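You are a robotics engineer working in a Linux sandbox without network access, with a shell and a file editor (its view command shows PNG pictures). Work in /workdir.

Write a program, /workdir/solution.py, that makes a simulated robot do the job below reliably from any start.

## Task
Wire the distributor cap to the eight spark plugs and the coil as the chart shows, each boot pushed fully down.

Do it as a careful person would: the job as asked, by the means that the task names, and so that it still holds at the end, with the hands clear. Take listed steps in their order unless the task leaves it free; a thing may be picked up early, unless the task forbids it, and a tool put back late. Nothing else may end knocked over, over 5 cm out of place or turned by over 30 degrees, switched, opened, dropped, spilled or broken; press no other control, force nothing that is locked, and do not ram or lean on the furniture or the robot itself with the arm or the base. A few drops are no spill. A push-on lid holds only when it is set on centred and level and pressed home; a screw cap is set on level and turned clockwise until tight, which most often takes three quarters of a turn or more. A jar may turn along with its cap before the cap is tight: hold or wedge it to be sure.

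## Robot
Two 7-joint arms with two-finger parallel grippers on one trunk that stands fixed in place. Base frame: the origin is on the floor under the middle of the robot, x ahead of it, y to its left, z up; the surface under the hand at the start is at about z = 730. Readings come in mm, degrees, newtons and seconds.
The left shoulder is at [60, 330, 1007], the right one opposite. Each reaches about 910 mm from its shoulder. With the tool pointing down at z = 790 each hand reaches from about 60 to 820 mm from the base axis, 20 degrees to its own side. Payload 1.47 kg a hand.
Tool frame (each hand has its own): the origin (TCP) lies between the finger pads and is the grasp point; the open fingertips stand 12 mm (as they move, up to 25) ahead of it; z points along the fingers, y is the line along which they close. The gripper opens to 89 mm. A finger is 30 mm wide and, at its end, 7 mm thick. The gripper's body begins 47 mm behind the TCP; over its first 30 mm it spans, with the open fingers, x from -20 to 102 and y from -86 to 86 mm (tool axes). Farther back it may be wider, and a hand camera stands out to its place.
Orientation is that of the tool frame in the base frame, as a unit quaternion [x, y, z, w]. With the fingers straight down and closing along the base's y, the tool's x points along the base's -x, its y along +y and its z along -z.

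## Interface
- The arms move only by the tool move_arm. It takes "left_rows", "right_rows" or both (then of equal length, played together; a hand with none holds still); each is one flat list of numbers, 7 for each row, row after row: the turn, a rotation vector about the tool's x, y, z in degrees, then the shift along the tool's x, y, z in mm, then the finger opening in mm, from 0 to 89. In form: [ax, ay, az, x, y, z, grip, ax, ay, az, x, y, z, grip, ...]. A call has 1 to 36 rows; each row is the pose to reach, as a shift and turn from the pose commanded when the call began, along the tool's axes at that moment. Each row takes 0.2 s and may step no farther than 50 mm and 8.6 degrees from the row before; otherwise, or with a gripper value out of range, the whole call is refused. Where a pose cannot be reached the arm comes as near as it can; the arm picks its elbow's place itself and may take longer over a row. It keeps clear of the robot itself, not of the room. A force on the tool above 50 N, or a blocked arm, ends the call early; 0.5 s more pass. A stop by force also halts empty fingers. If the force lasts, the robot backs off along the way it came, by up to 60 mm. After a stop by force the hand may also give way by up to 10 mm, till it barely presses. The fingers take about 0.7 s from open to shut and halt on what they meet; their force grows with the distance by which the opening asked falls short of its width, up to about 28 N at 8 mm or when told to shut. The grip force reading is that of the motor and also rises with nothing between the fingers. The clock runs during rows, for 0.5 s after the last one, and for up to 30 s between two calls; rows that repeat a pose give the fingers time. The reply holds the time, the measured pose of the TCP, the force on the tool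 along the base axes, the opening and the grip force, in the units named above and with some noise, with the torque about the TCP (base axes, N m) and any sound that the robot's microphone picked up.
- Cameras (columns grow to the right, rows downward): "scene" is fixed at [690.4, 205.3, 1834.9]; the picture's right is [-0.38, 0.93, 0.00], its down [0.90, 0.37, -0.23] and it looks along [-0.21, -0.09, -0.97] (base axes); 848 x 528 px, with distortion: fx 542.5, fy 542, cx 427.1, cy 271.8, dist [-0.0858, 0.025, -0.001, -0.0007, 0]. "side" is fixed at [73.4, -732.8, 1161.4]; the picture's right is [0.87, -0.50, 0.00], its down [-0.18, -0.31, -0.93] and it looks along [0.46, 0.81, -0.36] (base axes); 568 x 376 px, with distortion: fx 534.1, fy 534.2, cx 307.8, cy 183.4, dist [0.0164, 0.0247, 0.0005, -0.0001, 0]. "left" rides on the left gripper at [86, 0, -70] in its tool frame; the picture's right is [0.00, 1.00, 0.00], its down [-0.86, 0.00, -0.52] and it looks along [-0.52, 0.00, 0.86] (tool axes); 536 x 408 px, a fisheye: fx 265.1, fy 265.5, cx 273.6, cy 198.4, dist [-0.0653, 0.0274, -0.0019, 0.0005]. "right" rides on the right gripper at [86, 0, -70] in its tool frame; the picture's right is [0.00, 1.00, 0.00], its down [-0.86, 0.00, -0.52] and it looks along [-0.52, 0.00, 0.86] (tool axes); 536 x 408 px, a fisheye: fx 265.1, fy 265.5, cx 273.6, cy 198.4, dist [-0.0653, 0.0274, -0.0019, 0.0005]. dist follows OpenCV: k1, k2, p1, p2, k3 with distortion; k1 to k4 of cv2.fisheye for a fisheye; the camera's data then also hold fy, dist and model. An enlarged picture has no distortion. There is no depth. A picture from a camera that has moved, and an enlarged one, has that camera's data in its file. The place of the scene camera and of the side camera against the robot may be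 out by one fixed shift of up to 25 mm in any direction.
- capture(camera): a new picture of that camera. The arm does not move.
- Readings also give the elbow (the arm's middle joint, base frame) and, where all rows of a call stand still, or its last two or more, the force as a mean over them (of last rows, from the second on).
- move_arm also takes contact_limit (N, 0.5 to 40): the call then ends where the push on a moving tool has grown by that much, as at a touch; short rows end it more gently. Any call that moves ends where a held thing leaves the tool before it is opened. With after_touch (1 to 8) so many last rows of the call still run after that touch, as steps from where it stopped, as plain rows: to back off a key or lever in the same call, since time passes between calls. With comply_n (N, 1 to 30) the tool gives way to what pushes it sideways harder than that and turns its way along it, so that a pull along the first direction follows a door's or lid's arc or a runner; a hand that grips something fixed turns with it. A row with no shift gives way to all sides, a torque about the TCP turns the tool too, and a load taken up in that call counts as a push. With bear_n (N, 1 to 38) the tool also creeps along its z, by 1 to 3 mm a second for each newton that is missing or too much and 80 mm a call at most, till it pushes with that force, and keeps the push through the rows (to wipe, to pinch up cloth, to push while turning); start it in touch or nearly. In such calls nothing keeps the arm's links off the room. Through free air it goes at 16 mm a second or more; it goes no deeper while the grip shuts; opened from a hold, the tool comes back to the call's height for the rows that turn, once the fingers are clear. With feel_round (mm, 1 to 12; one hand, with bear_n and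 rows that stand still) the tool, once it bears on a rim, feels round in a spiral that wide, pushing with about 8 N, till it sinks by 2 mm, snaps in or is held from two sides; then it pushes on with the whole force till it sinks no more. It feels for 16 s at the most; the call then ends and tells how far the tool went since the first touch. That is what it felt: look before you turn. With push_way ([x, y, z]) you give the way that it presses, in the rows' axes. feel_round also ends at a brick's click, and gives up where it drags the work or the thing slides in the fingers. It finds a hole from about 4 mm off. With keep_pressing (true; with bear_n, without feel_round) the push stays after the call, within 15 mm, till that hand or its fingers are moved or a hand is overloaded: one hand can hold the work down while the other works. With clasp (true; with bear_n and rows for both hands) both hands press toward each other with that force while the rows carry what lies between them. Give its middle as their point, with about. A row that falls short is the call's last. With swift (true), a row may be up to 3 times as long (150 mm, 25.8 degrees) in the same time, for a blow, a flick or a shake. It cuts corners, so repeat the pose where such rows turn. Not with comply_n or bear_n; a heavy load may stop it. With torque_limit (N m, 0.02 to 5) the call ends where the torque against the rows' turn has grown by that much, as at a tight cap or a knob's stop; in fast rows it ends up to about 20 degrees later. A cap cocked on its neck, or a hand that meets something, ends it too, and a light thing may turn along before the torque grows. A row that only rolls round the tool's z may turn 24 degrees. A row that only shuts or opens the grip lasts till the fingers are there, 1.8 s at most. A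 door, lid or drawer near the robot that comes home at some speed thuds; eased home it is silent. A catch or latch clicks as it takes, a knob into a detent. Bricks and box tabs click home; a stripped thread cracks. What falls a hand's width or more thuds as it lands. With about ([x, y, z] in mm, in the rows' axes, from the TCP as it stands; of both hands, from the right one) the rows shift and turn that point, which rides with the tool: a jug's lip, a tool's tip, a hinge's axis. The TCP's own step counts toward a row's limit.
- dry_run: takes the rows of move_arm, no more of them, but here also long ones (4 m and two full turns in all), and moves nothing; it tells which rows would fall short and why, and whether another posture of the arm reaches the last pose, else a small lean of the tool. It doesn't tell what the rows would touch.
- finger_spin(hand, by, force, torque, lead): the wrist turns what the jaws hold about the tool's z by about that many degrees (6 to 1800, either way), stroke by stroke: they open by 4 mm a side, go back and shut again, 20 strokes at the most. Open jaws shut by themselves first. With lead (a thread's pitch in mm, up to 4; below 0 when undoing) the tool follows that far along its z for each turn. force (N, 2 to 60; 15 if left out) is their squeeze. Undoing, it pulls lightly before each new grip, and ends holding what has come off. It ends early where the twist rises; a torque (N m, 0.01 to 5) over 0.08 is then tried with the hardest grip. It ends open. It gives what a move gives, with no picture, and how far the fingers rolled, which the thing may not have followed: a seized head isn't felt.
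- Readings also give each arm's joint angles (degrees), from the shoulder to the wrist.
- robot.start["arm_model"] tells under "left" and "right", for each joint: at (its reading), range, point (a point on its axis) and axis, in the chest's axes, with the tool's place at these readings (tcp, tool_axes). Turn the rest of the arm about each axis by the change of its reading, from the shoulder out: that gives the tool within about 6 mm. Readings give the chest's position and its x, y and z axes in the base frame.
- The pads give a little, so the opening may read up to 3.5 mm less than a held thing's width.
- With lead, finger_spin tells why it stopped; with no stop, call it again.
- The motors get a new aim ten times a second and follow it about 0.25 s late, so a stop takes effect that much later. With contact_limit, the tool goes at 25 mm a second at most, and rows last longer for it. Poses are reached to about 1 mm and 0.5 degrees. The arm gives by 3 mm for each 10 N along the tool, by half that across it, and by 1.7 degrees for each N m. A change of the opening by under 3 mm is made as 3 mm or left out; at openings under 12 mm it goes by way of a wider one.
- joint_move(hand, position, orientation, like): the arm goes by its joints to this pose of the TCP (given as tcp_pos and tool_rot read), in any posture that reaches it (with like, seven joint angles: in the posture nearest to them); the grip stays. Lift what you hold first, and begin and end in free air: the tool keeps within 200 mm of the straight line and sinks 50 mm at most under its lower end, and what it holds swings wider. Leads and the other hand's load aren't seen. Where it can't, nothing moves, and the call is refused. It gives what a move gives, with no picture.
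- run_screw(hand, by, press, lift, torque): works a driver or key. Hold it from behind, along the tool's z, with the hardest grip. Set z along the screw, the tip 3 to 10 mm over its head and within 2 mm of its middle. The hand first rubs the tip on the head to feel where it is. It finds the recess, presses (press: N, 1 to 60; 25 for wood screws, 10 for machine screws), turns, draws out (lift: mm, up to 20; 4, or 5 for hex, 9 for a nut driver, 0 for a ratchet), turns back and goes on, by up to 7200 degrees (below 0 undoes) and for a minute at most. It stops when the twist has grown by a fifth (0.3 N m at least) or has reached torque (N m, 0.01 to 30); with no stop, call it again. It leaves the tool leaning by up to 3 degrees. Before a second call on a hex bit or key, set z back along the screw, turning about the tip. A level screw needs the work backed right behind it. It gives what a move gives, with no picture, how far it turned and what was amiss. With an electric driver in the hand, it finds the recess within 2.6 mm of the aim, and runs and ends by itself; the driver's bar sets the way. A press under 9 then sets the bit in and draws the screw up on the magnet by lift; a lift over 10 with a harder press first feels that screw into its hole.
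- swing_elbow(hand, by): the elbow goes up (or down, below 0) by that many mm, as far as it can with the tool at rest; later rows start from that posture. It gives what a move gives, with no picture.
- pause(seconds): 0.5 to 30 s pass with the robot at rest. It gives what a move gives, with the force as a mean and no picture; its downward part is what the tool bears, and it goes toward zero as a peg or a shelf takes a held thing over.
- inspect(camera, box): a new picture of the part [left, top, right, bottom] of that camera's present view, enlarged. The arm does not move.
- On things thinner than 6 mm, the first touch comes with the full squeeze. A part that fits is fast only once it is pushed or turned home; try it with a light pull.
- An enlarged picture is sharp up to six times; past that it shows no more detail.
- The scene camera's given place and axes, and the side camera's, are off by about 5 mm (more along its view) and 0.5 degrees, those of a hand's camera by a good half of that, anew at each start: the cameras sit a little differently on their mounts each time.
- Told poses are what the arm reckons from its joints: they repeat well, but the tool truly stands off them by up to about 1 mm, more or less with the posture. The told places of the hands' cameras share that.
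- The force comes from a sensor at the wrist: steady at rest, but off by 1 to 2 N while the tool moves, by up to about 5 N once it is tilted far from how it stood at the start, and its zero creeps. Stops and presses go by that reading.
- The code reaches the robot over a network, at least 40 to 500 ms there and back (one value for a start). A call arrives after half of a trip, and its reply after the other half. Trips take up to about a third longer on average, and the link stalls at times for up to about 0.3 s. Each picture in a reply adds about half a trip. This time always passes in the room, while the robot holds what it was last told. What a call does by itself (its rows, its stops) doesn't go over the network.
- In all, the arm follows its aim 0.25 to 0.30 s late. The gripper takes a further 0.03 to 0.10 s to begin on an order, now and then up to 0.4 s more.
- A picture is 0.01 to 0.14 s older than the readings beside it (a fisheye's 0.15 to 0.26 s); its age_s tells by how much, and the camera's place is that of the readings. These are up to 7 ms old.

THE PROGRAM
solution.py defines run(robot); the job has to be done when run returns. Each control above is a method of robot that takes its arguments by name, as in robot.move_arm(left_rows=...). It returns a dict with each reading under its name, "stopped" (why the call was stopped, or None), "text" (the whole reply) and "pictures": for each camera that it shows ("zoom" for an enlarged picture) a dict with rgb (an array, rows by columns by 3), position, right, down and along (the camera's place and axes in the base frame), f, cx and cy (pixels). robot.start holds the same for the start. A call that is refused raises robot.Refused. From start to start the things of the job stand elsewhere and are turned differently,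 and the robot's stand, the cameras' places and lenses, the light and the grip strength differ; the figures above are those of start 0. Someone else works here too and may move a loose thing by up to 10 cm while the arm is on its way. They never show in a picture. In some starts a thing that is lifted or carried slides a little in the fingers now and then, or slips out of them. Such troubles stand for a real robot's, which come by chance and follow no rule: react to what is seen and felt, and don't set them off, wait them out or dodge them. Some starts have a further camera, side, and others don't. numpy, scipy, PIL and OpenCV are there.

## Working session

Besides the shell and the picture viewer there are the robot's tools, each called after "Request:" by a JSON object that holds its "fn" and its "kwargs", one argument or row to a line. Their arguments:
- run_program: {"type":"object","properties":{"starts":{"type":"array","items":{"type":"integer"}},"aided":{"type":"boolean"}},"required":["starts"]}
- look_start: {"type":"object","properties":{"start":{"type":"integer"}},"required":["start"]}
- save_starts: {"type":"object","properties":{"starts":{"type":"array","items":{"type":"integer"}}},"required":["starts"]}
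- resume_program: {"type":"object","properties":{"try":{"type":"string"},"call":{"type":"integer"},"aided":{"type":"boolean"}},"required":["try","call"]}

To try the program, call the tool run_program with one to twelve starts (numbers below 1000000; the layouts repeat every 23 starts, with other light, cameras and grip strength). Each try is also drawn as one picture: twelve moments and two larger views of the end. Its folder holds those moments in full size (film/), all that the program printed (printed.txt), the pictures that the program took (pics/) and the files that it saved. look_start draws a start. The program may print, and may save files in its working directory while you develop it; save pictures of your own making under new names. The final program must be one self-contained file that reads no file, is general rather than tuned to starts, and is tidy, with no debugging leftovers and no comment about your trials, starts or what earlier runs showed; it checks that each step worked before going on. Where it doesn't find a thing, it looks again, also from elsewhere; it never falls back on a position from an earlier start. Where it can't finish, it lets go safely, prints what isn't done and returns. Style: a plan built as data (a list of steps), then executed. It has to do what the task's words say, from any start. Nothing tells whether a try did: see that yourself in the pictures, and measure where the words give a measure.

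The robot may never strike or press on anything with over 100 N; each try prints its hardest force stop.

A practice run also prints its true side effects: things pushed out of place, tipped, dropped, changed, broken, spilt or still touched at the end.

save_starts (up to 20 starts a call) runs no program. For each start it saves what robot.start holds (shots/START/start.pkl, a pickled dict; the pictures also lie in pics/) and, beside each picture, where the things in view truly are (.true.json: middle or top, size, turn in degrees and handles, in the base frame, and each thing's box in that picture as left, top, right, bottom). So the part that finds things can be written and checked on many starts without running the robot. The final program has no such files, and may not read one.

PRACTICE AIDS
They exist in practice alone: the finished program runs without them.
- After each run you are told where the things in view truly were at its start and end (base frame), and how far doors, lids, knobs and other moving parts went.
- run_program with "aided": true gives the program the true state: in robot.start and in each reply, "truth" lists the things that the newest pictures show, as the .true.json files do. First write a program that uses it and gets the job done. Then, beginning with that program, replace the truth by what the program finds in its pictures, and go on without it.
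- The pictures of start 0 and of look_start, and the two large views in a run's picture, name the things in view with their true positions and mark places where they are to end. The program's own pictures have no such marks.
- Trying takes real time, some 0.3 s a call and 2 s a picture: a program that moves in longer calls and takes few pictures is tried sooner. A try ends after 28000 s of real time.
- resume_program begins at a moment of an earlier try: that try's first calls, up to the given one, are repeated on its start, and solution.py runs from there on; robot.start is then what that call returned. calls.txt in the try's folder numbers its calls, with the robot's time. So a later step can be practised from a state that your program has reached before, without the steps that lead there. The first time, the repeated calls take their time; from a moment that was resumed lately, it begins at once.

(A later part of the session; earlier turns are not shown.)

View /workdir/v/m2.png

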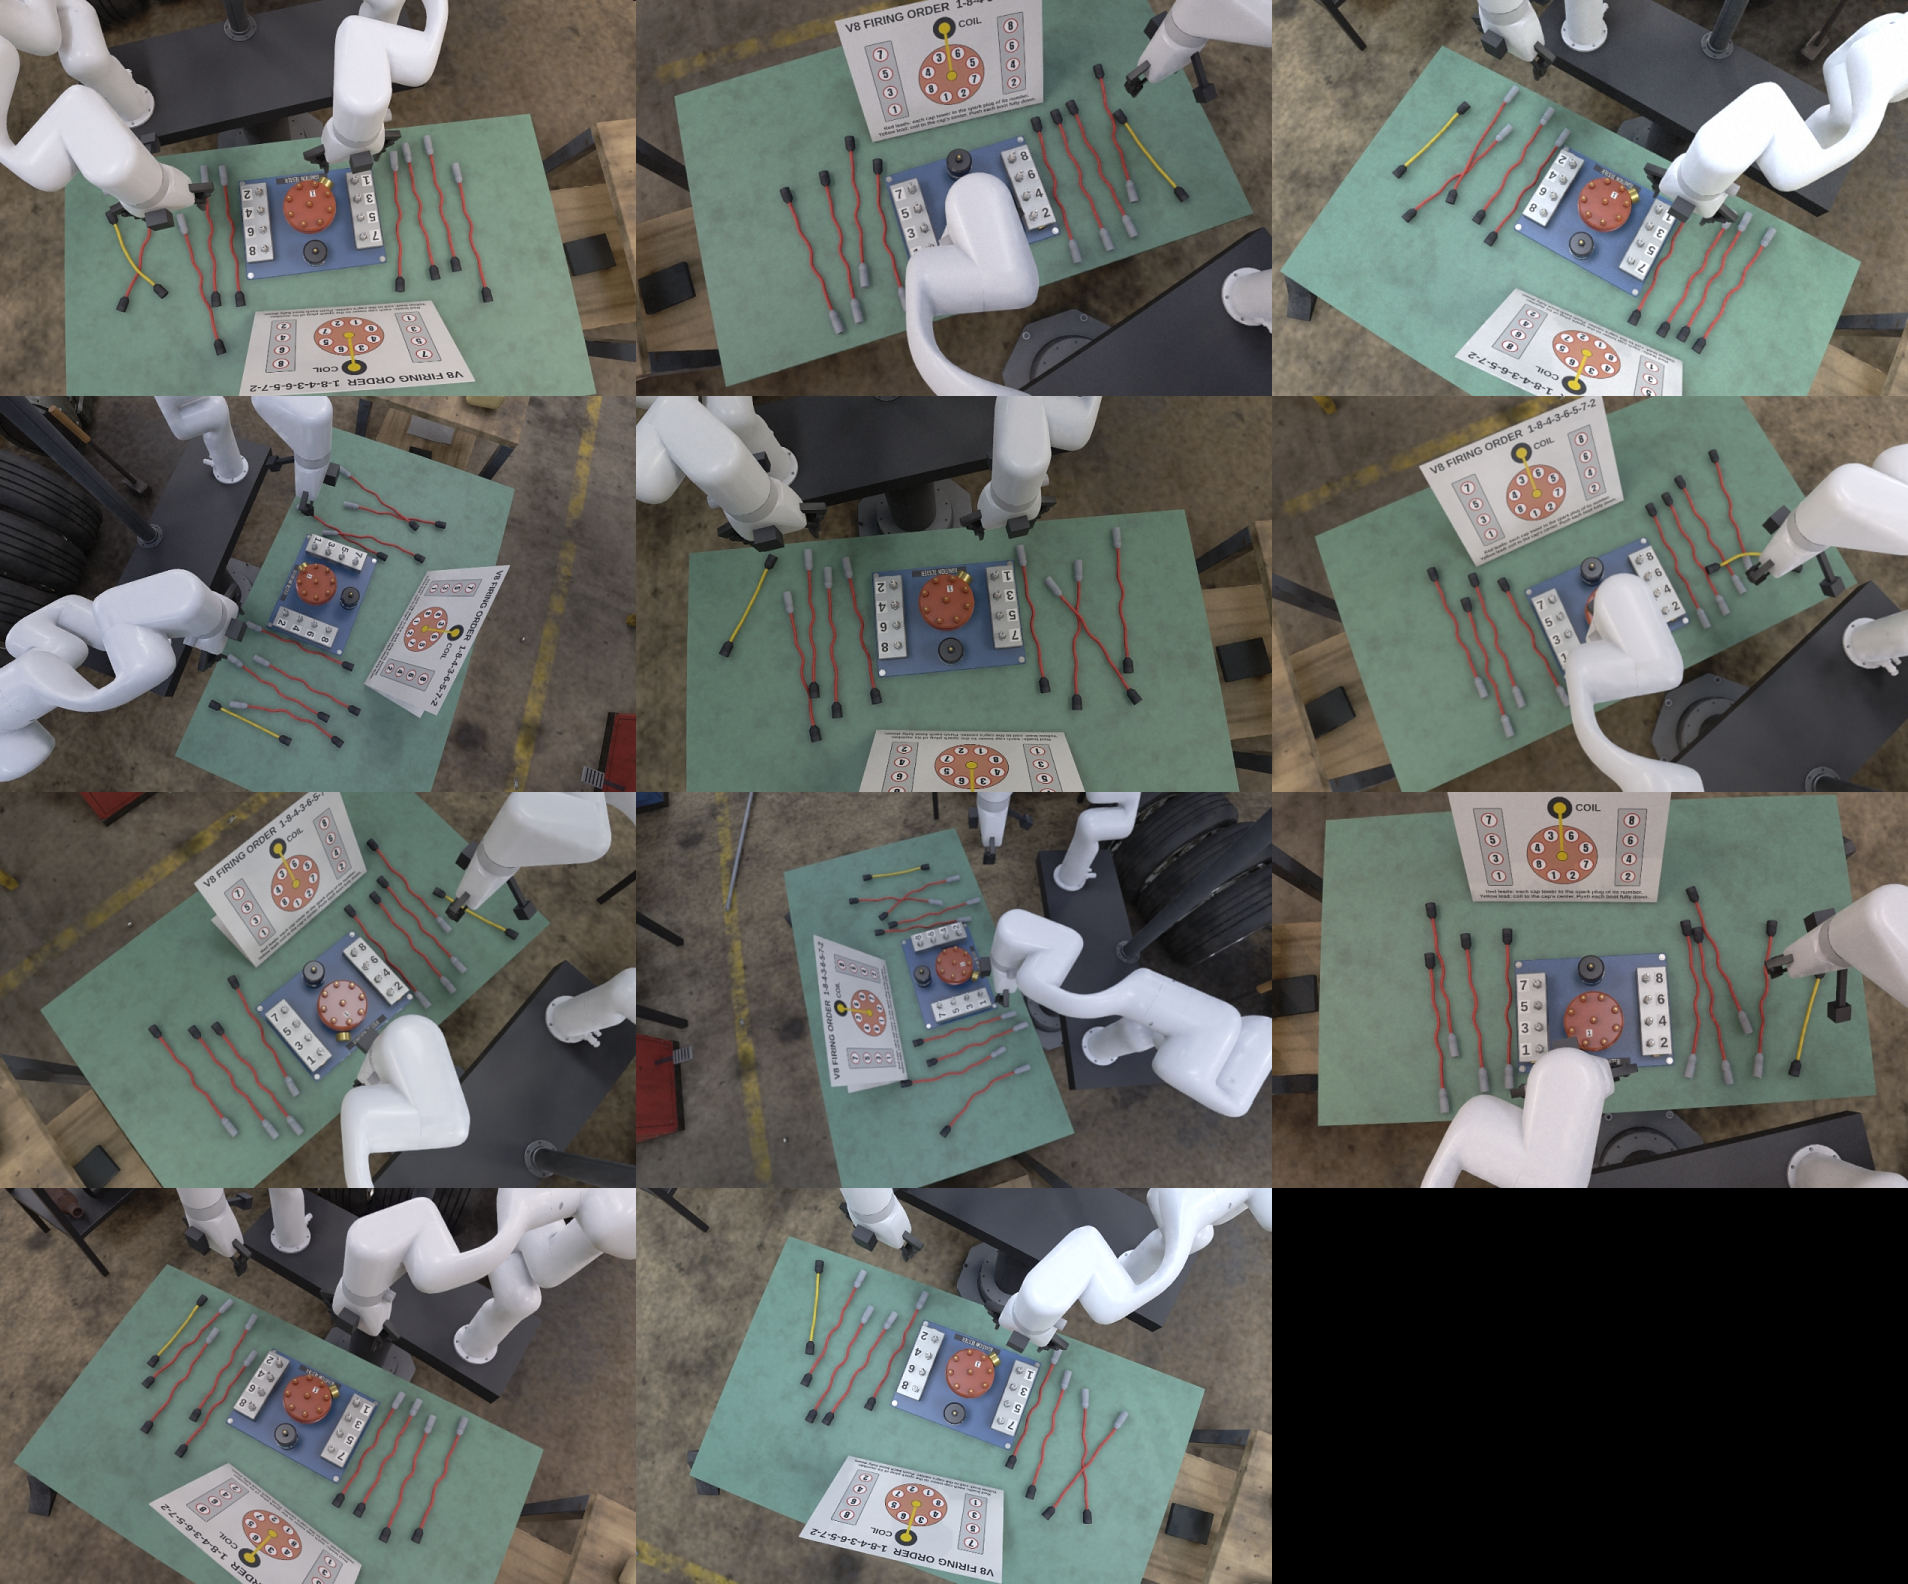

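```bash
cd /workdir; mkdir -p dev; cat > dev/base.py <<'EOF'
import time, pickle
import numpy as np, cv2
from scipy.spatial.transform import Rotation as Rot
np.set_printoptions(precision=2, suppress=True, linewidth=160)
DOWN = np.diag([-1., 1., -1.])
def rz(d): return Rot.from_euler('z', d, degrees=True).as_matrix()
def ry(d): return Rot.from_euler('y', d, degrees=True).as_matrix()
def rx(d): return Rot.from_euler('x', d, degrees=True).as_matrix()
class Dev:
    def __init__(s, robot):
        s.r = robot; s.last = robot.start; s.grip = {h: robot.start[h+'_gripper_width'] for h in ('left','right')}; s.log=[]
    def pose(s, h):
        return np.array(s.last[h+'_tcp_pos'], float), Rot.from_quat(s.last[h+'_tool_rot']).as_matrix()
    def rows(s, h, p, R, g=None, step=40, turn=7):
        p0, R0 = s.pose(h)
        g = s.grip[h] if g is None else g
        d = R0.T @ (np.array(p, float) - p0); w = Rot.from_matrix(R0.T @ R).as_rotvec(degrees=True)
        n = int(max(1, np.ceil(np.linalg.norm(d)/step), np.ceil(np.linalg.norm(w)/turn)))
        return [float(v) for i in range(1, n+1) for v in (*(w*i/n), *(d*i/n), min(89,g))]
    def go(s, h, p, R, g=None, step=40, turn=7, **kw):
        while True:
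            rows = s.rows(h, p, R, g, step, turn)
            t=time.time()
            s.last = s.r.move_arm(**{h+'_rows': rows[:36*7]}, **kw)
            if len(rows) <= 36*7 or s.last['stopped']: break
        if g is not None: s.grip[h] = g
        q, Q = s.pose(h)
        print('go', h, np.array(p), '->', q, 'rot err %.2f' % np.degrees(Rot.from_matrix(Q.T@R).magnitude()), 't', s.last['time'], 'F', s.last[h+'_wrist_force'], 'w', s.last[h+'_gripper_width'], s.last[h+'_grasp_force'], s.last['stopped'], 'real %.1f'%(time.time()-t), list(s.last.get('pictures',{})), flush=True)
        return s.last
    def keep(s, name, rep, cam):
        pic = dict(rep['pictures'][cam]); pic['state'] = {k: v for k, v in s.last.items() if k not in ('pictures','arm_model')}
        cv2.imwrite(name+'.png', np.ascontiguousarray(pic['rgb'][:, :, ::-1])); 
        pickle.dump(pic, open(name+'.pkl', 'wb')); return pic
    def cap(s, cam, name):
        return s.keep(name, s.r.capture(camera=cam), cam)
    def zoom(s, cam, box, name):
        return s.keep(name, s.r.inspect(camera=cam, box=[int(b) for b in box]), 'zoom')
def project(c, P):
    P = np.atleast_2d(P) - c['position']
    X = np.stack([P @ c['right'], P @ c['down'], P @ c['along']], 1)
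    fy = c.get('fy', c['f']); d = c.get('dist')
    if c.get('model') == 'fisheye':
        r = np.hypot(X[:,0], X[:,1]); t = np.arctan2(r, X[:,2])
        k = t*(1+d[0]*t**2+d[1]*t**4+d[2]*t**6+d[3]*t**8)/np.maximum(r,1e-9)
        x, y = X[:,0]*k, X[:,1]*k
    else:
        x, y = X[:,0]/X[:,2], X[:,1]/X[:,2]
        if d is not None:
            r2 = x*x+y*y; k = 1+d[0]*r2+d[1]*r2**2+d[4]*r2**3
            x, y = x*k+2*d[2]*x*y+d[3]*(r2+2*x*x), y*k+d[2]*(r2+2*y*y)+2*d[3]*x*y
    return np.stack([c['f']*x+c['cx'], fy*y+c['cy']], 1)
def rays(c, uv):
    uv = np.atleast_2d(np.array(uv, float)); fy = c.get('fy', c['f']); d = c.get('dist')
    x, y = (uv[:,0]-c['cx'])/c['f'], (uv[:,1]-c['cy'])/fy
    if c.get('model') == 'fisheye':
        r = np.hypot(x, y); t = r.copy()
        for _ in range(20): t = r/(1+d[0]*t**2+d[1]*t**4+d[2]*t**6+d[3]*t**8)
        k = np.sin(t)/np.maximum(r,1e-9); X = np.stack([x*k, y*k, np.cos(t)], 1)
    else:
        if d is not None:
            K = np.array([[c['f'],0,c['cx']],[0,fy,c['cy']],[0,0,1.]])
            x, y = cv2.undistortPoints(uv.reshape(-1,1,2), K, np.array(d)).reshape(-1,2).T
        X = np.stack([x, y, np.ones_like(x)], 1)
    W = X @ np.array([c['right'], c['down'], c['along']])
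    return W/np.linalg.norm(W, axis=1, keepdims=True)
def onplane(c, uv, z):
    d = rays(c, uv); return c['position'] + d*((z-c['position'][2])/d[:,2])[:,None]
def boxaround(c, P, half, aspect=1.31):
    u, v = project(c, P)[0]; return [u-half*aspect, v-half, u+half*aspect, v+half]
EOF
cat > dev/e1.py <<'EOF'
def run(robot):
    d = Dev(robot)
    print([m for m in dir(robot) if not m.startswith('_')])
    r = d.go('left', [420, 350, 1000], DOWN)
    print(r['text']); print(r.keys())
    t=time.time(); c = d.cap('scene', 'scene'); print('cap', time.time()-t)
    t=time.time(); z = d.zoom('scene', boxaround(c, [430,110,760], 95), 'z_plate'); print('zoom', time.time()-t, {k:v for k,v in z.items() if k not in('rgb','state')}, z['rgb'].shape)
    d.zoom('scene', [120,320,430,500], 'z_chart')
    d.go('left', [420, 110, 950], DOWN)
    c = d.cap('left', 'l1')
    z = d.zoom('left', boxaround(c, [420,110,790], 60), 'l1z'); print({k:v for k,v in z.items() if k not in('rgb','state')}, z['rgb'].shape)
    d.go('left', [420, 110, 880], DOWN)
    c = d.cap('left', 'l2')
    d.zoom('left', [150,50,400,300], 'l2z')
    c = d.cap('side', 'side')
    d.zoom('side', boxaround(c, [420,110,900], 110), 'sidez')
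    d.zoom('side', boxaround(c, [420,110,780], 60), 'sidez2')
    d.go('right', [560, -140, 830], DOWN)
    c = d.cap('right', 'r1')
    d.zoom('right', boxaround(c, [598,-140,741], 60), 'r1z')
    c = d.cap('side', 'side2')
    d.zoom('side', boxaround(c, [540,-140,880], 110), 'sidez3')
    t=time.time(); r = robot.pause(seconds=10); print('pause', time.time()-t, r['text'])
EOF
cat dev/base.py dev/e1.py > solution.py
```

```text
(no output)
```

Request:
{"fn": "run_program", "kwargs": {
  "starts": [0],
  "aided": true
}}

```text
start 0: the program ran to its end; ended at 21 s after 19 calls; force stops 0; side effects: none; picture: runs/003_start0/film.png
truly, at the start (base frame, mm): red plug lead middle [536.0, 310.0, 735.0]; long grey boot middle [378.0, 302.0, 739.0], turned -87.0 degrees; short black boot middle [686.0, 318.0, 741.0], turned -87.0 degrees; red plug lead middle [448.0, -106.0, 735.0]; long grey boot middle [290.0, -101.0, 739.0], turned -92.0 degrees; short black boot middle [598.0, -111.0, 741.0], turned -92.0 degrees; red plug lead middle [569.0, 389.0, 737.0]; long grey boot middle [419.0, 340.0, 739.0], turned -75.0 degrees; short black boot middle [712.0, 436.0, 741.0], turned -69.0 degrees; red plug lead middle [451.0, -169.0, 735.0]; long grey boot middle [293.0, -158.0, 739.0], turned -94.0 degrees; short black boot middle [601.0, -179.0, 741.0], turned -94.0 degrees; red plug lead middle [472.0, 397.0, 735.0]; long grey boot middle [315.0, 416.0, 739.0], turned -92.0 degrees; short black boot middle [617.0, 361.0, 741.0], turned -109.0 degrees; red plug lead middle [517.0, -237.0, 735.0]
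truly, at the end (base frame, mm): red plug lead middle [536.0, 310.0, 735.0]; long grey boot middle [378.0, 302.0, 739.0], turned -87.0 degrees; short black boot middle [686.0, 318.0, 741.0], turned -87.0 degrees; red plug lead middle [448.0, -106.0, 735.0]; long grey boot middle [290.0, -101.0, 739.0], turned -92.0 degrees; short black boot middle [598.0, -111.0, 741.0], turned -92.0 degrees; red plug lead middle [569.0, 389.0, 737.0]; long grey boot middle [419.0, 340.0, 739.0], turned -75.0 degrees; short black boot middle [712.0, 436.0, 741.0], turned -69.0 degrees; red plug lead middle [451.0, -169.0, 735.0]; long grey boot middle [293.0, -158.0, 739.0], turned -94.0 degrees; short black boot middle [601.0, -179.0, 741.0], turned -94.0 degrees; red plug lead middle [472.0, 397.0, 735.0]; long grey boot middle [315.0, 416.0, 739.0], turned -92.0 degrees; short black boot middle [617.0, 361.0, 741.0], turned -109.0 degrees; red plug lead middle [517.0, -237.0, 735.0]
 1.0, 0.0, -0.001]
right_wrist_force: [0.1, 0.6, 0.2]
right_ft_torque: [-0.08, 0.02, 0.0]
right_gripper_width: 88.8
right_grasp_force: 0.0
right_joint angles: [60.9, -26.1, -22.6, 119.0, -9.7, 85.4, -138.8]
right_elbow: [36.0, -414.0, 1292.0]
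left joints allow a turn about the tool's z of: [50.0, -360.0]
chest position: [-0.1, 0.0, 1007.0]
chest axes: [[1.0, 0.0, 0.0], [0.0, 1.0, 0.0], [0.0, 0.0, 1.0]]
dict_keys(['stopped', 'text', 'time', 'left_tcp_pos', 'left_tool_rot', 'left_wrist_force', 'left_ft_torque', 'left_gripper_width', 'left_grasp_force', 'left_joint angles', 'left_elbow', 'right_tcp_pos', 'right_tool_rot', 'right_wrist_force', 'right_ft_torque', 'right_gripper_width', 'right_grasp_force', 'right_joint angles', 'right_elbow', "left joints allow a turn about the tool's z of", 'chest position', 'chest axes', 'truth', 'pictures'])
cap 1.3825559616088867
zoom 1.2894604206085205 {'position': array([ 690.4,  205.3, 1834.9]), 'right': array([-0.38,  0.93,  0.  ]), 'down': array([ 0.9 ,  0.37, -0.23]), 'along': array([-0.21, -0.09, -0.97]), 'f': 1491.1, 'cx': 411.5, 'cy': 301.6, 'age_s': 0.048} (527, 848, 3)
go left [420 110 950] -> [421.4 109.7 949.7] rot err 0.26 t 4.4 F [0.1, 0.1, 0.0] w 88.8 0.1 None real 1.8 []
{'position': array([ 335.1,  109.2, 1019.3]), 'right': array([ 0.,  1., -0.]), 'down': array([0.86, 0.  , 0.52]), 'along': array([ 0.52, -0.  , -0.86]), 'f': 810.0, 'cx': 264.5, 'cy': 441.1, 'age_s': 0.233} (536, 536, 3)
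go left [420 110 880] -> [420.2 109.9 879.6] rot err 0.26 t 6.0 F [0.0, 0.0, 0.0] w 88.8 0.0 None real 1.0 []
go right [ 560 -140  830] -> [ 560.6 -140.7  830.9] rot err 0.16 t 9.5 F [0.3, 0.4, 0.4] w 88.8 0.1 None real 2.2 []
pause 8.164243221282959 time: 21.0
left_tcp_pos: [420.2, 109.8, 879.8]
left_tool_rot: [0.001, 1.0, 0.0, 0.002]
left_wrist_force: [0.1, -0.1, 0.0]
left_mean force: [0.14, -0.05, 0.01]
left_ft_torque: [0.03, 0.02, 0.0]
left_gripper_width: 88.8
left_grasp_force: 0.0
left_joint angles: [78.9, -3.3, -47.2, 135.0, -3.5, 47.1, -146.0]
left_elbow: [101.0, 319.0, 1302.1]
right_tcp_pos: [559.7, -140.5, 829.5]
right_tool_rot: [0.001, 1.0, 0.0, -0.001]
right_wrist_force: [-0.8, 0.4, 0.0]
right_mean force: [-0.76, 0.38, -0.02]
right_ft_torque: [-0.06, -0.13, -0.01]
right_gripper_width: 88.8
right_grasp_force: 0.0
right_joint angles: [50.3, 25.7, -32.2, 111.4, 18.2, 47.9, -171.6]
right_elbow: [188.1, -218.9, 1252.0]
chest position: [-0.1, 0.0, 1007.0]
chest axes: [[1.0, 0.0, 0.0], [0.0, 1.0, 0.0], [0.0, 0.0, 1.0]]
```

```bash
cd /workdir; ls -R runs/003_start0 | head -70; head -20 runs/003_start0/printed.txt; cat runs/003_start0/calls.txt
```

```text
runs/003_start0:
calls.txt
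film
film.png
l1.pkl
l1.png
l1z.pkl
l1z.png
l2.pkl
l2.png
l2z.pkl
l2z.png
pics
printed.txt
r1.pkl
r1.png
r1z.pkl
r1z.png
scene.pkl
scene.png
side.pkl
side.png
side2.pkl
side2.png
sidez.pkl
sidez.png
sidez2.pkl
sidez2.png
sidez3.pkl
sidez3.png
solution.py
z_chart.pkl
z_chart.png
z_plate.pkl
z_plate.png

runs/003_start0/film:
00_0s.png
01_0s.png
02_2s.png
03_2s.png
04_2s.png
05_7s.png
06_7s.png
07_21s.png
08_21s.png
09_21s.png
10_21s.png
11_21s.png

runs/003_start0/pics:
000_left.json
000_left.png
000_right.json
000_right.png
000_scene.json
000_scene.png
000_side.json
000_side.png
002_scene.json
002_scene.png
003_zoom.json
003_zoom.png
004_zoom.json
004_zoom.png
006_left.json
006_left.png
007_zoom.json
007_zoom.png
009_left.json
['Refused', 'start']
go left [ 420  350 1000] -> [419.4 350.4 999.5] rot err 0.28 t 1.6 F [-0.1, -0.3, -0.2] w 88.8 0.0 None real 1.5 []
time: 1.6
left_tcp_pos: [419.4, 350.4, 999.5]
left_tool_rot: [0.001, 1.0, -0.002, -0.001]
left_wrist_force: [-0.1, -0.3, -0.2]
left_ft_torque: [0.05, -0.01, 0.01]
left_gripper_width: 88.8
left_grasp_force: 0.0
left_joint angles: [59.9, -39.1, -50.4, 131.8, -29.7, 77.4, -156.2]
left_elbow: [16.1, 488.0, 1255.9]
right_tcp_pos: [363.4, -145.5, 1092.9]
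right_tool_rot: [0.0, 1.0, 0.0, -0.001]
right_wrist_force: [0.1, 0.6, 0.2]
right_ft_torque: [-0.08, 0.02, 0.0]
right_gripper_width: 88.8
right_grasp_force: 0.0
right_joint angles: [60.9, -26.1, -22.6, 119.0, -9.7, 85.4, -138.8]
right_elbow: [36.0, -414.0, 1292.0]
left joints allow a turn about the tool's z of: [50.0, -360.0]
1 1.6 s move_arm
2 1.8 s capture
3 2.0 s inspect
4 2.2 s inspect
5 4.4 s move_arm
6 4.5 s capture
7 4.7 s inspect
8 6.0 s move_arm
9 6.2 s capture
10 6.4 s inspect
11 6.6 s capture
12 6.8 s inspect
13 7.0 s inspect
14 9.5 s move_arm
15 9.6 s capture
16 9.8 s inspect
17 10.1 s capture
18 10.3 s inspect
19 21.0 s pause
```

View /workdir/runs/003_start0/z_plate.png

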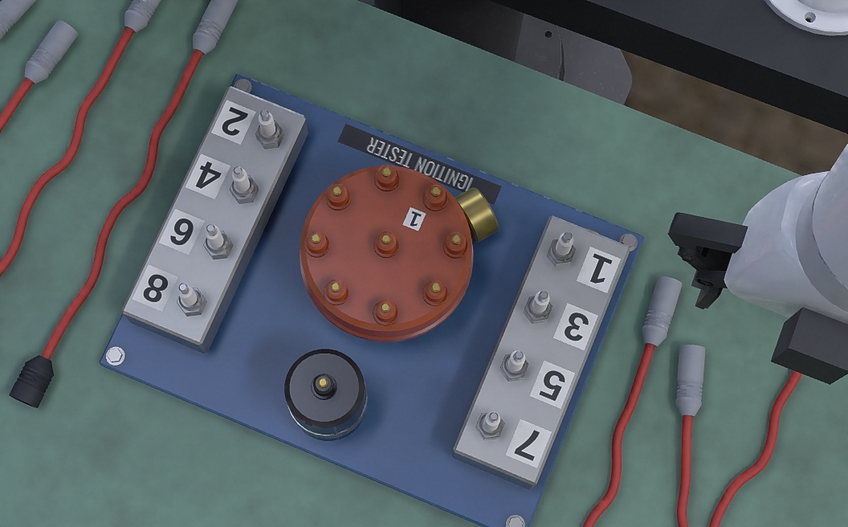

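View /workdir/runs/003_start0/z_chart.png

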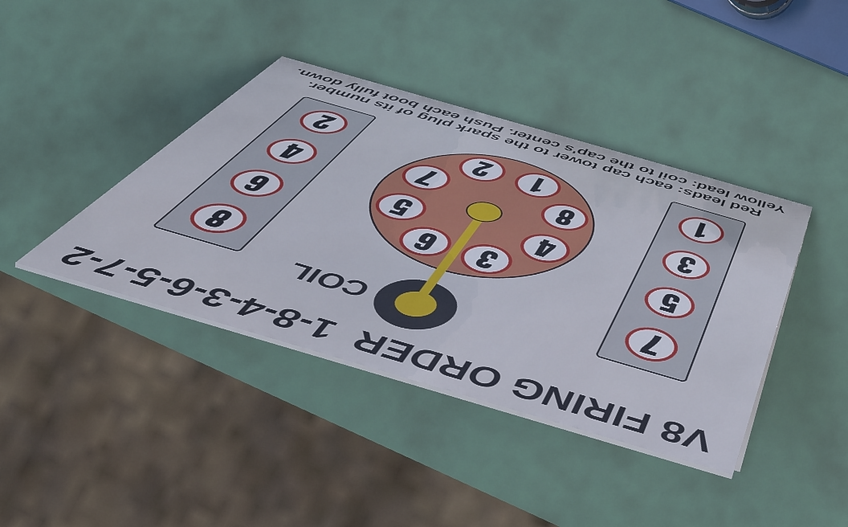

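View /workdir/runs/003_start0/l2z.png

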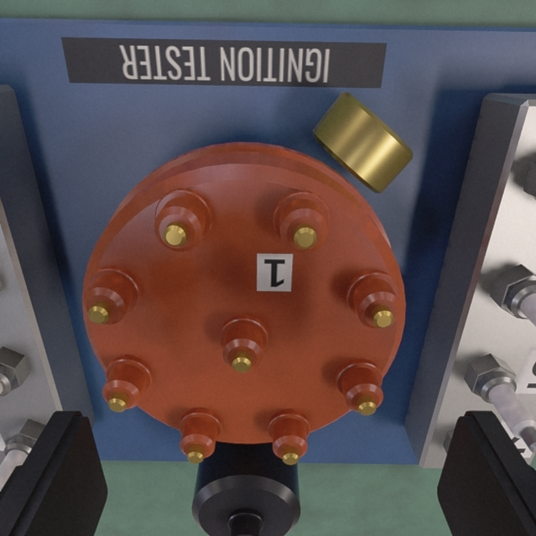

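View /workdir/runs/003_start0/sidez.png

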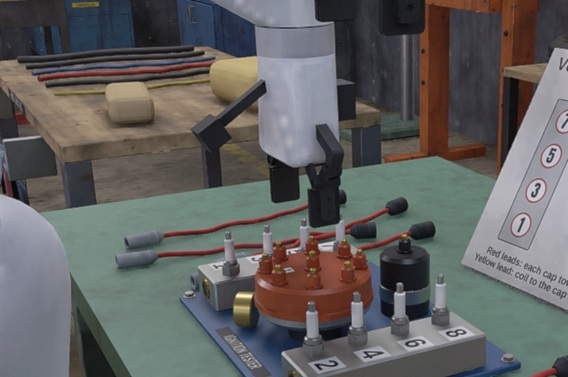

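View /workdir/runs/003_start0/sidez2.png

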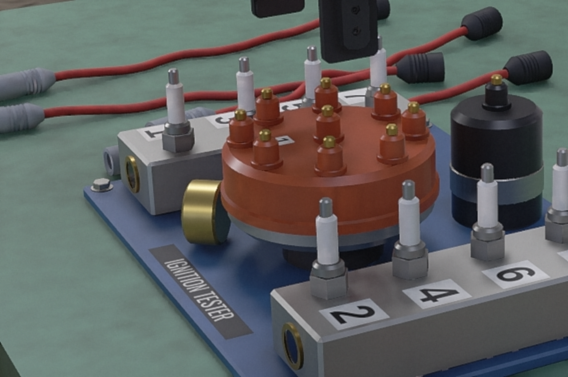

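View /workdir/runs/003_start0/r1z.png

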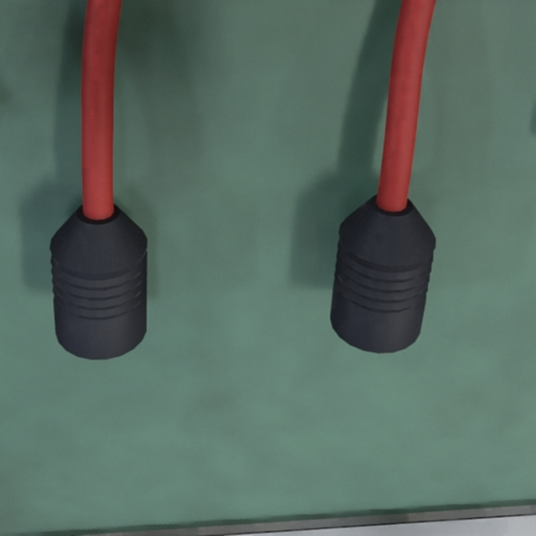

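View /workdir/runs/003_start0/sidez3.png

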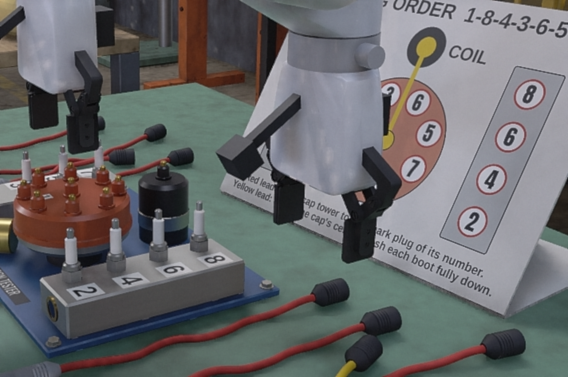

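```bash
cd /workdir; cat > dev/e2.py <<'EOF'
def run(robot):
    d = Dev(robot)
    d.go('right', [360, -330, 1050], DOWN)
    C = np.array([420,108,790.])
    k = 0
    for yaw, tilt, dist in [(0,-31,260),(0,0,260),(0,25,250),(-45,10,260),(-90,10,260),(-90,30,260),(-135,15,260),(-90,-31,260)]:
        R = rz(yaw) @ ry(-tilt) @ DOWN
        along = R @ np.array([-0.5156,0,0.8569]); cam = C - dist*along
        p = cam - R @ np.array([86,0,-70.])
        if p[2] < 900: p = p - along*(900-p[2])/-along[2]
        print(robot.dry_run(left_rows=d.rows('left', p, R)[-7:])['text'][:300])
        d.go('left', p, R); robot.pause(seconds=0.5)
        c = d.cap('left', f'v{k}')
        d.zoom('left', boxaround(c, C, 75, 1), f'v{k}c')
        d.zoom('left', boxaround(c, C+[10,120,0], 75, 1), f'v{k}l')
        d.zoom('left', boxaround(c, C+[10,-120,0], 75, 1), f'v{k}r')
        k += 1
    d.go('left', [400, 330, 1000], DOWN)
    # gripper shape from the other hand's camera
    Rl = rz(-90) @ ry(-59) @ DOWN
    d.go('left', [400, 230, 1000], Rl)
    for j,(yaw,g) in enumerate([(0,89),(0,22),(90,22),(90,38),(90,89)]):
        d.go('right', [400, -100, 960], rz(yaw)@DOWN, g); robot.pause(seconds=1)
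        c = d.cap('left', f'g{j}')
        d.zoom('left', boxaround(c, [400,-100,1030], 70, 1), f'g{j}z')
EOF
cat dev/base.py dev/e2.py > solution.py
```

```text
(no output)
```

Request:
{"fn": "run_program", "kwargs": {
  "starts": [0]
}}

```text
start 0: the program ran to its end; ended at 61 s after 79 calls; force stops 0; side effects: none; picture: runs/004_start0/film.png
truly, at the start (base frame, mm): red plug lead middle [536.0, 310.0, 735.0]; long grey boot middle [378.0, 302.0, 739.0], turned -87.0 degrees; short black boot middle [686.0, 318.0, 741.0], turned -87.0 degrees; red plug lead middle [448.0, -106.0, 735.0]; long grey boot middle [290.0, -101.0, 739.0], turned -92.0 degrees; short black boot middle [598.0, -111.0, 741.0], turned -92.0 degrees; red plug lead middle [569.0, 389.0, 737.0]; long grey boot middle [419.0, 340.0, 739.0], turned -75.0 degrees; short black boot middle [712.0, 436.0, 741.0], turned -69.0 degrees; red plug lead middle [451.0, -169.0, 735.0]; long grey boot middle [293.0, -158.0, 739.0], turned -94.0 degrees; short black boot middle [601.0, -179.0, 741.0], turned -94.0 degrees; red plug lead middle [472.0, 397.0, 735.0]; long grey boot middle [315.0, 416.0, 739.0], turned -92.0 degrees; short black boot middle [617.0, 361.0, 741.0], turned -109.0 degrees; red plug lead middle [517.0, -237.0, 735.0]
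truly, at the end (base frame, mm): red plug lead middle [536.0, 310.0, 735.0]; long grey boot middle [378.0, 302.0, 739.0], turned -87.0 degrees; short black boot middle [686.0, 318.0, 741.0], turned -87.0 degrees; red plug lead middle [448.0, -106.0, 735.0]; long grey boot middle [290.0, -101.0, 739.0], turned -92.0 degrees; short black boot middle [598.0, -111.0, 741.0], turned -92.0 degrees; red plug lead middle [569.0, 389.0, 737.0]; long grey boot middle [419.0, 340.0, 739.0], turned -75.0 degrees; short black boot middle [712.0, 436.0, 741.0], turned -69.0 degrees; red plug lead middle [451.0, -169.0, 735.0]; long grey boot middle [293.0, -158.0, 739.0], turned -94.0 degrees; short black boot middle [601.0, -179.0, 741.0], turned -94.0 degrees; red plug lead middle [472.0, 397.0, 735.0]; long grey boot middle [315.0, 416.0, 739.0], turned -92.0 degrees; short black boot middle [617.0, 361.0, 741.0], turned -109.0 degrees; red plug lead middle [517.0, -237.0, 735.0]
 err 0.44 t 4.2 F [0.5, 0.1, 0.6] w 88.8 0.1 None real 1.5 []
every row is in reach
go left [371.94 108.   942.79] -> [370.6 107.2 941.4] rot err 0.41 t 8.0 F [0.2, 0.3, -0.1] w 88.8 0.0 None real 1.4 []
every row is in reach
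go left [320.17 108.   902.58] -> [320.6 108.2 903.2] rot err 0.27 t 11.5 F [-0.5, -0.4, -0.2] w 88.8 0.1 None real 1.1 []
every row is in reach
go left [367.77 160.23 932.13] -> [368.3 159.9 931.6] rot err 0.34 t 15.7 F [0.3, -0.3, -0.2] w 88.8 0.0 None real 1.7 []
left hand would fall short: row 1 (row 1: joint 2, 7 at its end (1 is at the shoulder); short by 17.0 mm and 12.0 degrees; another posture of the arm reaches the last pose)
go left [420.   181.86 932.13] -> [404.6 175.6 932.9] rot err 13.04 t 19.8 F [0.6, 0.0, -0.1] w 88.8 0.1 None real 1.7 []
left hand would fall short: row 1 (row 1: joint 2, 7 at its end (1 is at the shoulder); short by 65.0 mm and 24.0 degrees; another posture of the arm reaches the last pose)
go left [420.   229.09 900.  ] -> [403.5 175.1 932.8] rot err 24.08 t 22.7 F [0.2, -0.4, -0.2] w 88.8 0.0 None real 1.2 []
left hand would fall short: row 1 (row 1: joint 2, 7 at its end (1 is at the shoulder); short by 78.0 mm and 58.0 degrees; another posture of the arm reaches the last pose)
go left [480.79 168.79 925.15] -> [403.6 175.1 932.8] rot err 58.27 t 25.7 F [0.2, -0.5, -0.2] w 88.8 0.1 None real 0.7 []
left hand would fall short: row 1 (row 1: joint 1, 7 at its end (1 is at the shoulder); short by 5.0 mm and 2.0 degrees; another posture of the arm reaches the last pose)
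go left [420.    70.5  945.72] -> [418.1  75.1 945.4] rot err 2.15 t 29.8 F [0.3, -1.0, -0.7] w 88.8 0.0 None real 1.8 []
go left [ 400  330 1000] -> [ 400.5  330.5 1000. ] rot err 0.43 t 35.4 F [-0.1, -0.4, -0.4] w 88.8 0.0 None real 3.3 []
go left [ 400  230 1000] -> [ 399.9  266.9 1000.6] rot err 40.04 t 38.1 F [0.2, -0.4, -0.3] w 88.8 0.1 None real 2.9 []
go right [ 400 -100  960] -> [ 399.5 -101.9  960.2] rot err 0.28 t 40.9 F [-0.1, 0.3, -0.1] w 88.8 0.1 None real 2.4 []
go right [ 400 -100  960] -> [400.7 -98.7 959.1] rot err 0.11 t 44.8 F [0.0, 0.3, -0.2] w 21.6 0.0 None real 1.5 []
go right [ 400 -100  960] -> [ 398.8 -101.3  960.5] rot err 0.23 t 51.0 F [0.4, 0.2, -0.2] w 21.9 0.0 None real 4.1 []
go right [ 400 -100  960] -> [399.7 -99.7 961.5] rot err 0.51 t 54.7 F [0.3, 0.4, -0.4] w 38.1 0.0 None real 1.6 []
go right [ 400 -100  960] -> [398.3 -99.1 960.4] rot err 0.51 t 58.9 F [0.1, 0.4, -0.2] w 88.8 0.0 None real 2.0 []
```

```bash
cd /workdir/runs/004_start0; python3 -c "
import cv2,numpy as np
def g(n): return cv2.resize(cv2.imread(n+'.png'),(536,536))
cv2.imwrite('/workdir/v/a.png',np.vstack([np.hstack([g(f'v{k}{s}') for s in 'rcl']) for k in (0,2)]))
cv2.imwrite('/workdir/v/b.png',np.vstack([np.hstack([g(f'g{k}z') for k in r]) for r in ((0,1,2),(3,4,4))]))
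"
```

```text
(no output)
```

View /workdir/v/a.png

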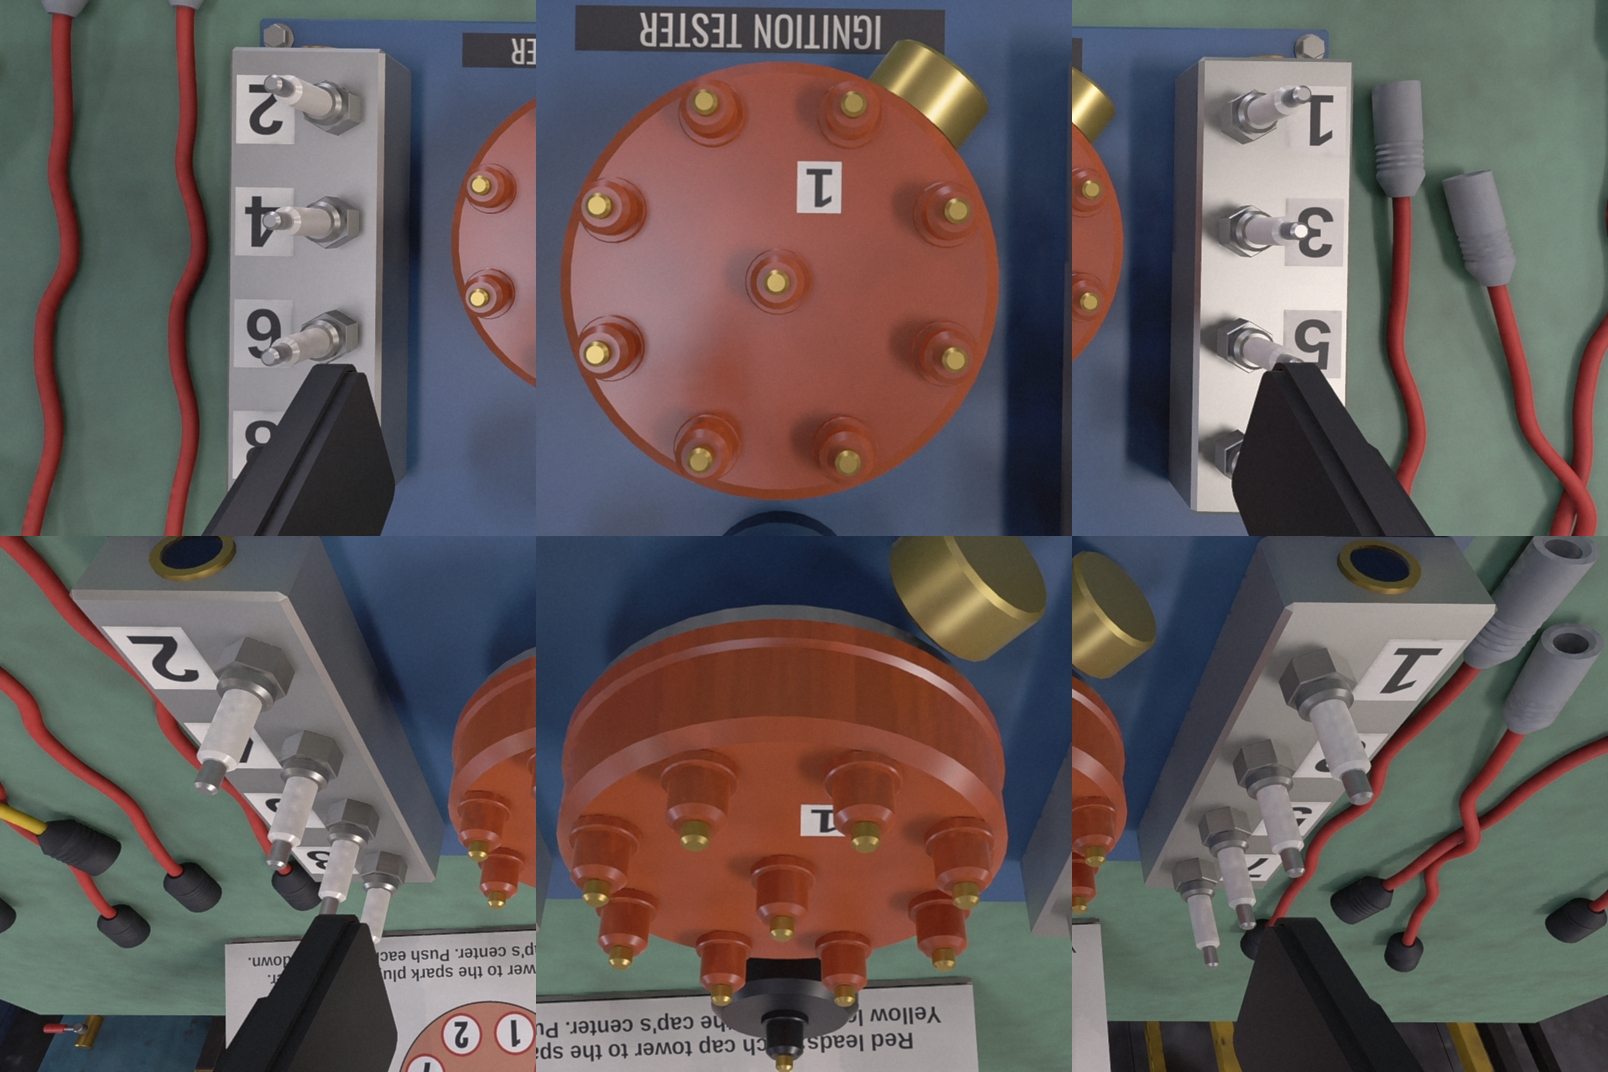

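View /workdir/v/b.png

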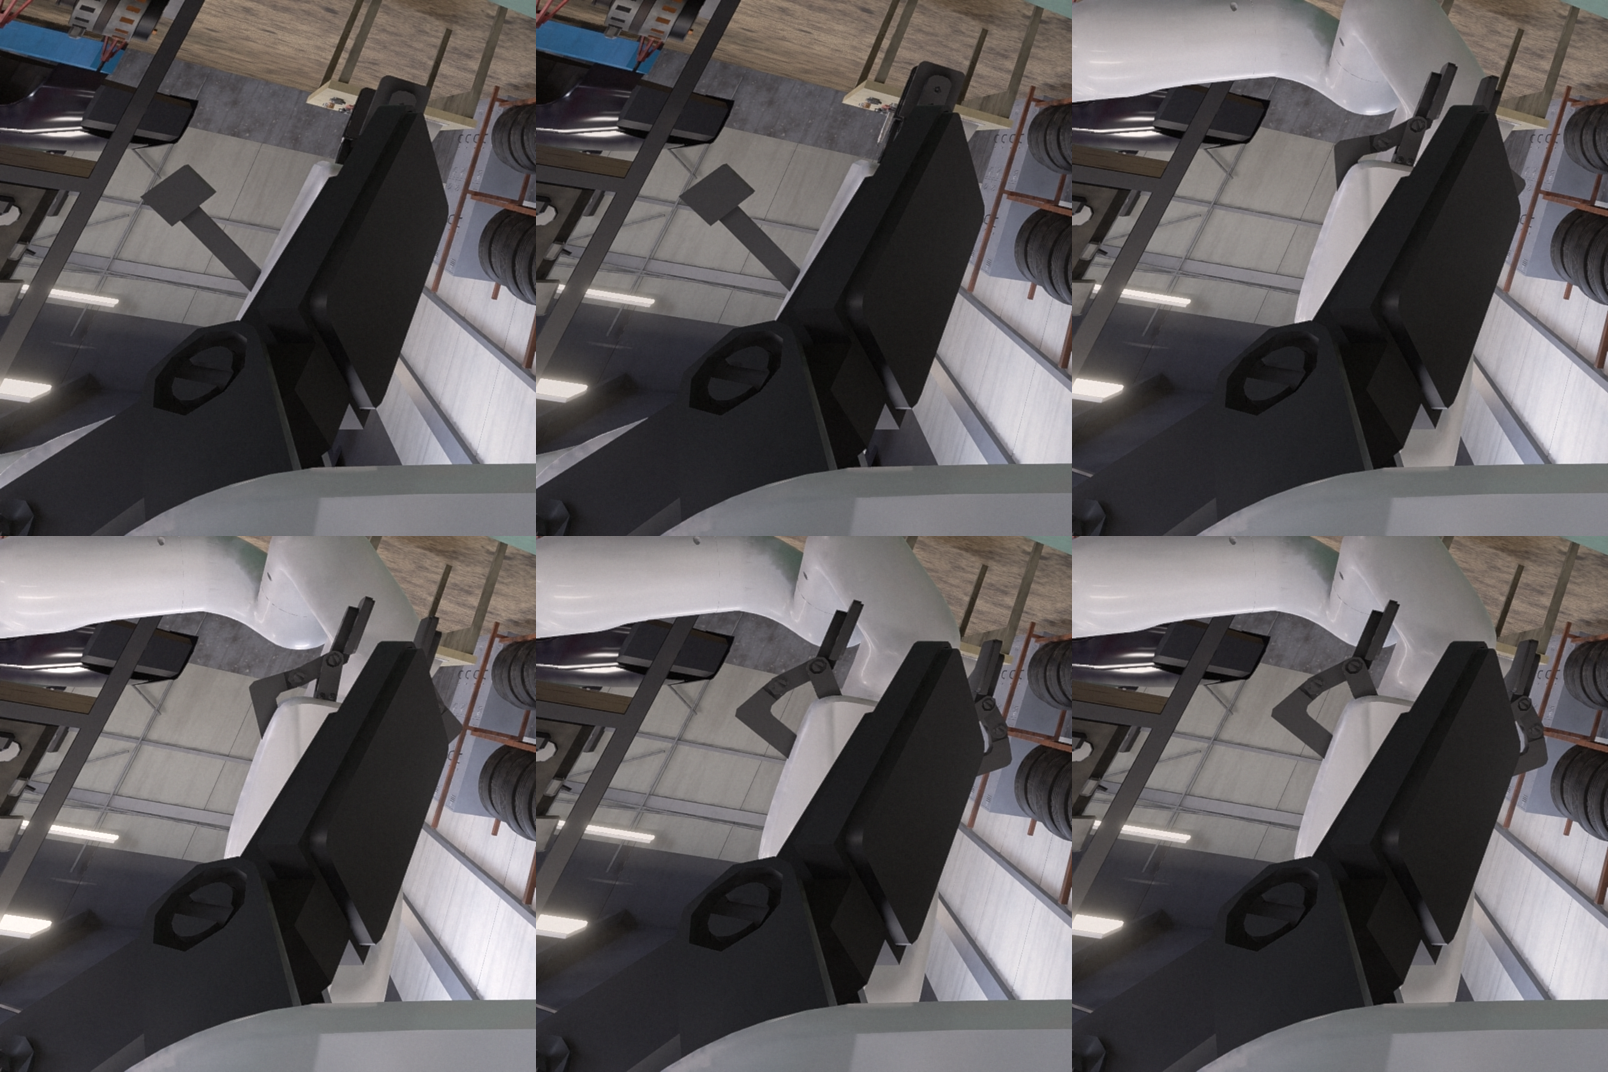

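```bash
cd /workdir; cat > dev/t1.py <<'EOF'
exec(open('/workdir/dev/base.py').read())
def L(n): return pickle.load(open(f'/workdir/runs/004_start0/{n}.pkl','rb'))
def tri(obs):
    A=np.zeros((3,3));b=np.zeros(3)
    for c,uv in obs:
        d=rays(c,uv)[0];M=np.eye(3)-np.outer(d,d);A+=M;b+=M@c['position']
    p=np.linalg.solve(A,b); return p,[np.linalg.norm(project(c,p)[0]-uv) for c,uv in obs]
a,b=L('v0c'),L('v2c'); print(a['rgb'].shape,a['f'],a['along'],a['position'],b['along'],b['position'], L('v0l')['along'], L('v0l')['cx'],L('v0l')['cy'])
for u,v in zip([(168,100),(317,102),(421,210),(418,357),(312,461),(164,460),(59,353),(61,204),(240,282)],[(157,306),(329,307),(430,365),(407,428),(308,465),(184,464),(84,428),(59,364),(245,400)]):
    print(*tri([(a,u),(b,v)]))
a,b=L('v0r'),L('v2r')
for u,v in zip([(277,84),(274,219),(271,355)],[(206,252),(279,326),(328,374)]): print(*tri([(a,u),(b,v)]))
a,b=L('v0l'),L('v2l')
for u,v in zip([(231,95),(228,231)],[(289,260),(223,334)]): print(*tri([(a,u),(b,v)]))
print('label', *tri([(a,(265,87)),(b,(392,105))]))
a,b=L('v0c'),L('v2c')
print('caplabel', *tri([(a,(261,162)),(b,(264,269))]))
EOF
python3 dev/t1.py
```

```text
(536, 536, 3) 885.1 [ 0.01 -0.01 -1.  ] [ 419.2  108.1 1049.4] [ 0.83 -0.   -0.56] [213.4 108.3 929.7] [ 0.01 -0.01 -1.  ] -100.4 236.6
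[377.19  83.5  828.05] [np.float64(1.576602677713493), np.float64(1.7836434863198485)]
[377.73 120.83 828.04] [np.float64(1.9822592187962795), np.float64(2.2374345093266106)]
[404.7  146.81 827.97] [np.float64(2.152775585967048), np.float64(2.1786075108041905)]
[441.45 145.96 828.11] [np.float64(1.895934071734152), np.float64(1.6767067921358514)]
[467.39 119.4  828.55] [np.float64(1.8086307905623067), np.float64(1.4713865940758022)]
[467.22  82.19 828.25] [np.float64(1.043380716541394), np.float64(0.8450959133000192)]
[440.42  56.36 828.49] [np.float64(2.498881421872406), np.float64(2.244232687594907)]
[403.19  56.88 828.39] [np.float64(2.2561145210211273), np.float64(2.3148626176308)]
[422.67 101.49 828.58] [np.float64(1.7910472800862587), np.float64(1.6939203263832558)]
[369.23 -12.09 824.73] [np.float64(0.17892439703952187), np.float64(0.21745132448183285)]
[414.57 -12.65 824.45] [np.float64(2.2930513933418872), np.float64(2.317490887966932)]
[460.69 -14.94 821.71] [np.float64(3.4958723456650347), np.float64(3.019242747275942)]
[373.08 218.16 824.41] [np.float64(0.7004199884934763), np.float64(0.7713842212926073)]
[418.71 217.37 824.36] [np.float64(1.0787500853263918), np.float64(1.0069524831155399)]
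label [359.42 256.97 776.4 ] [np.float64(4.748384066587561), np.float64(6.500603732450204)]
caplabel [390.45 106.63 809.35] [np.float64(1.6343302151202184), np.float64(1.8058633540792681)]
```

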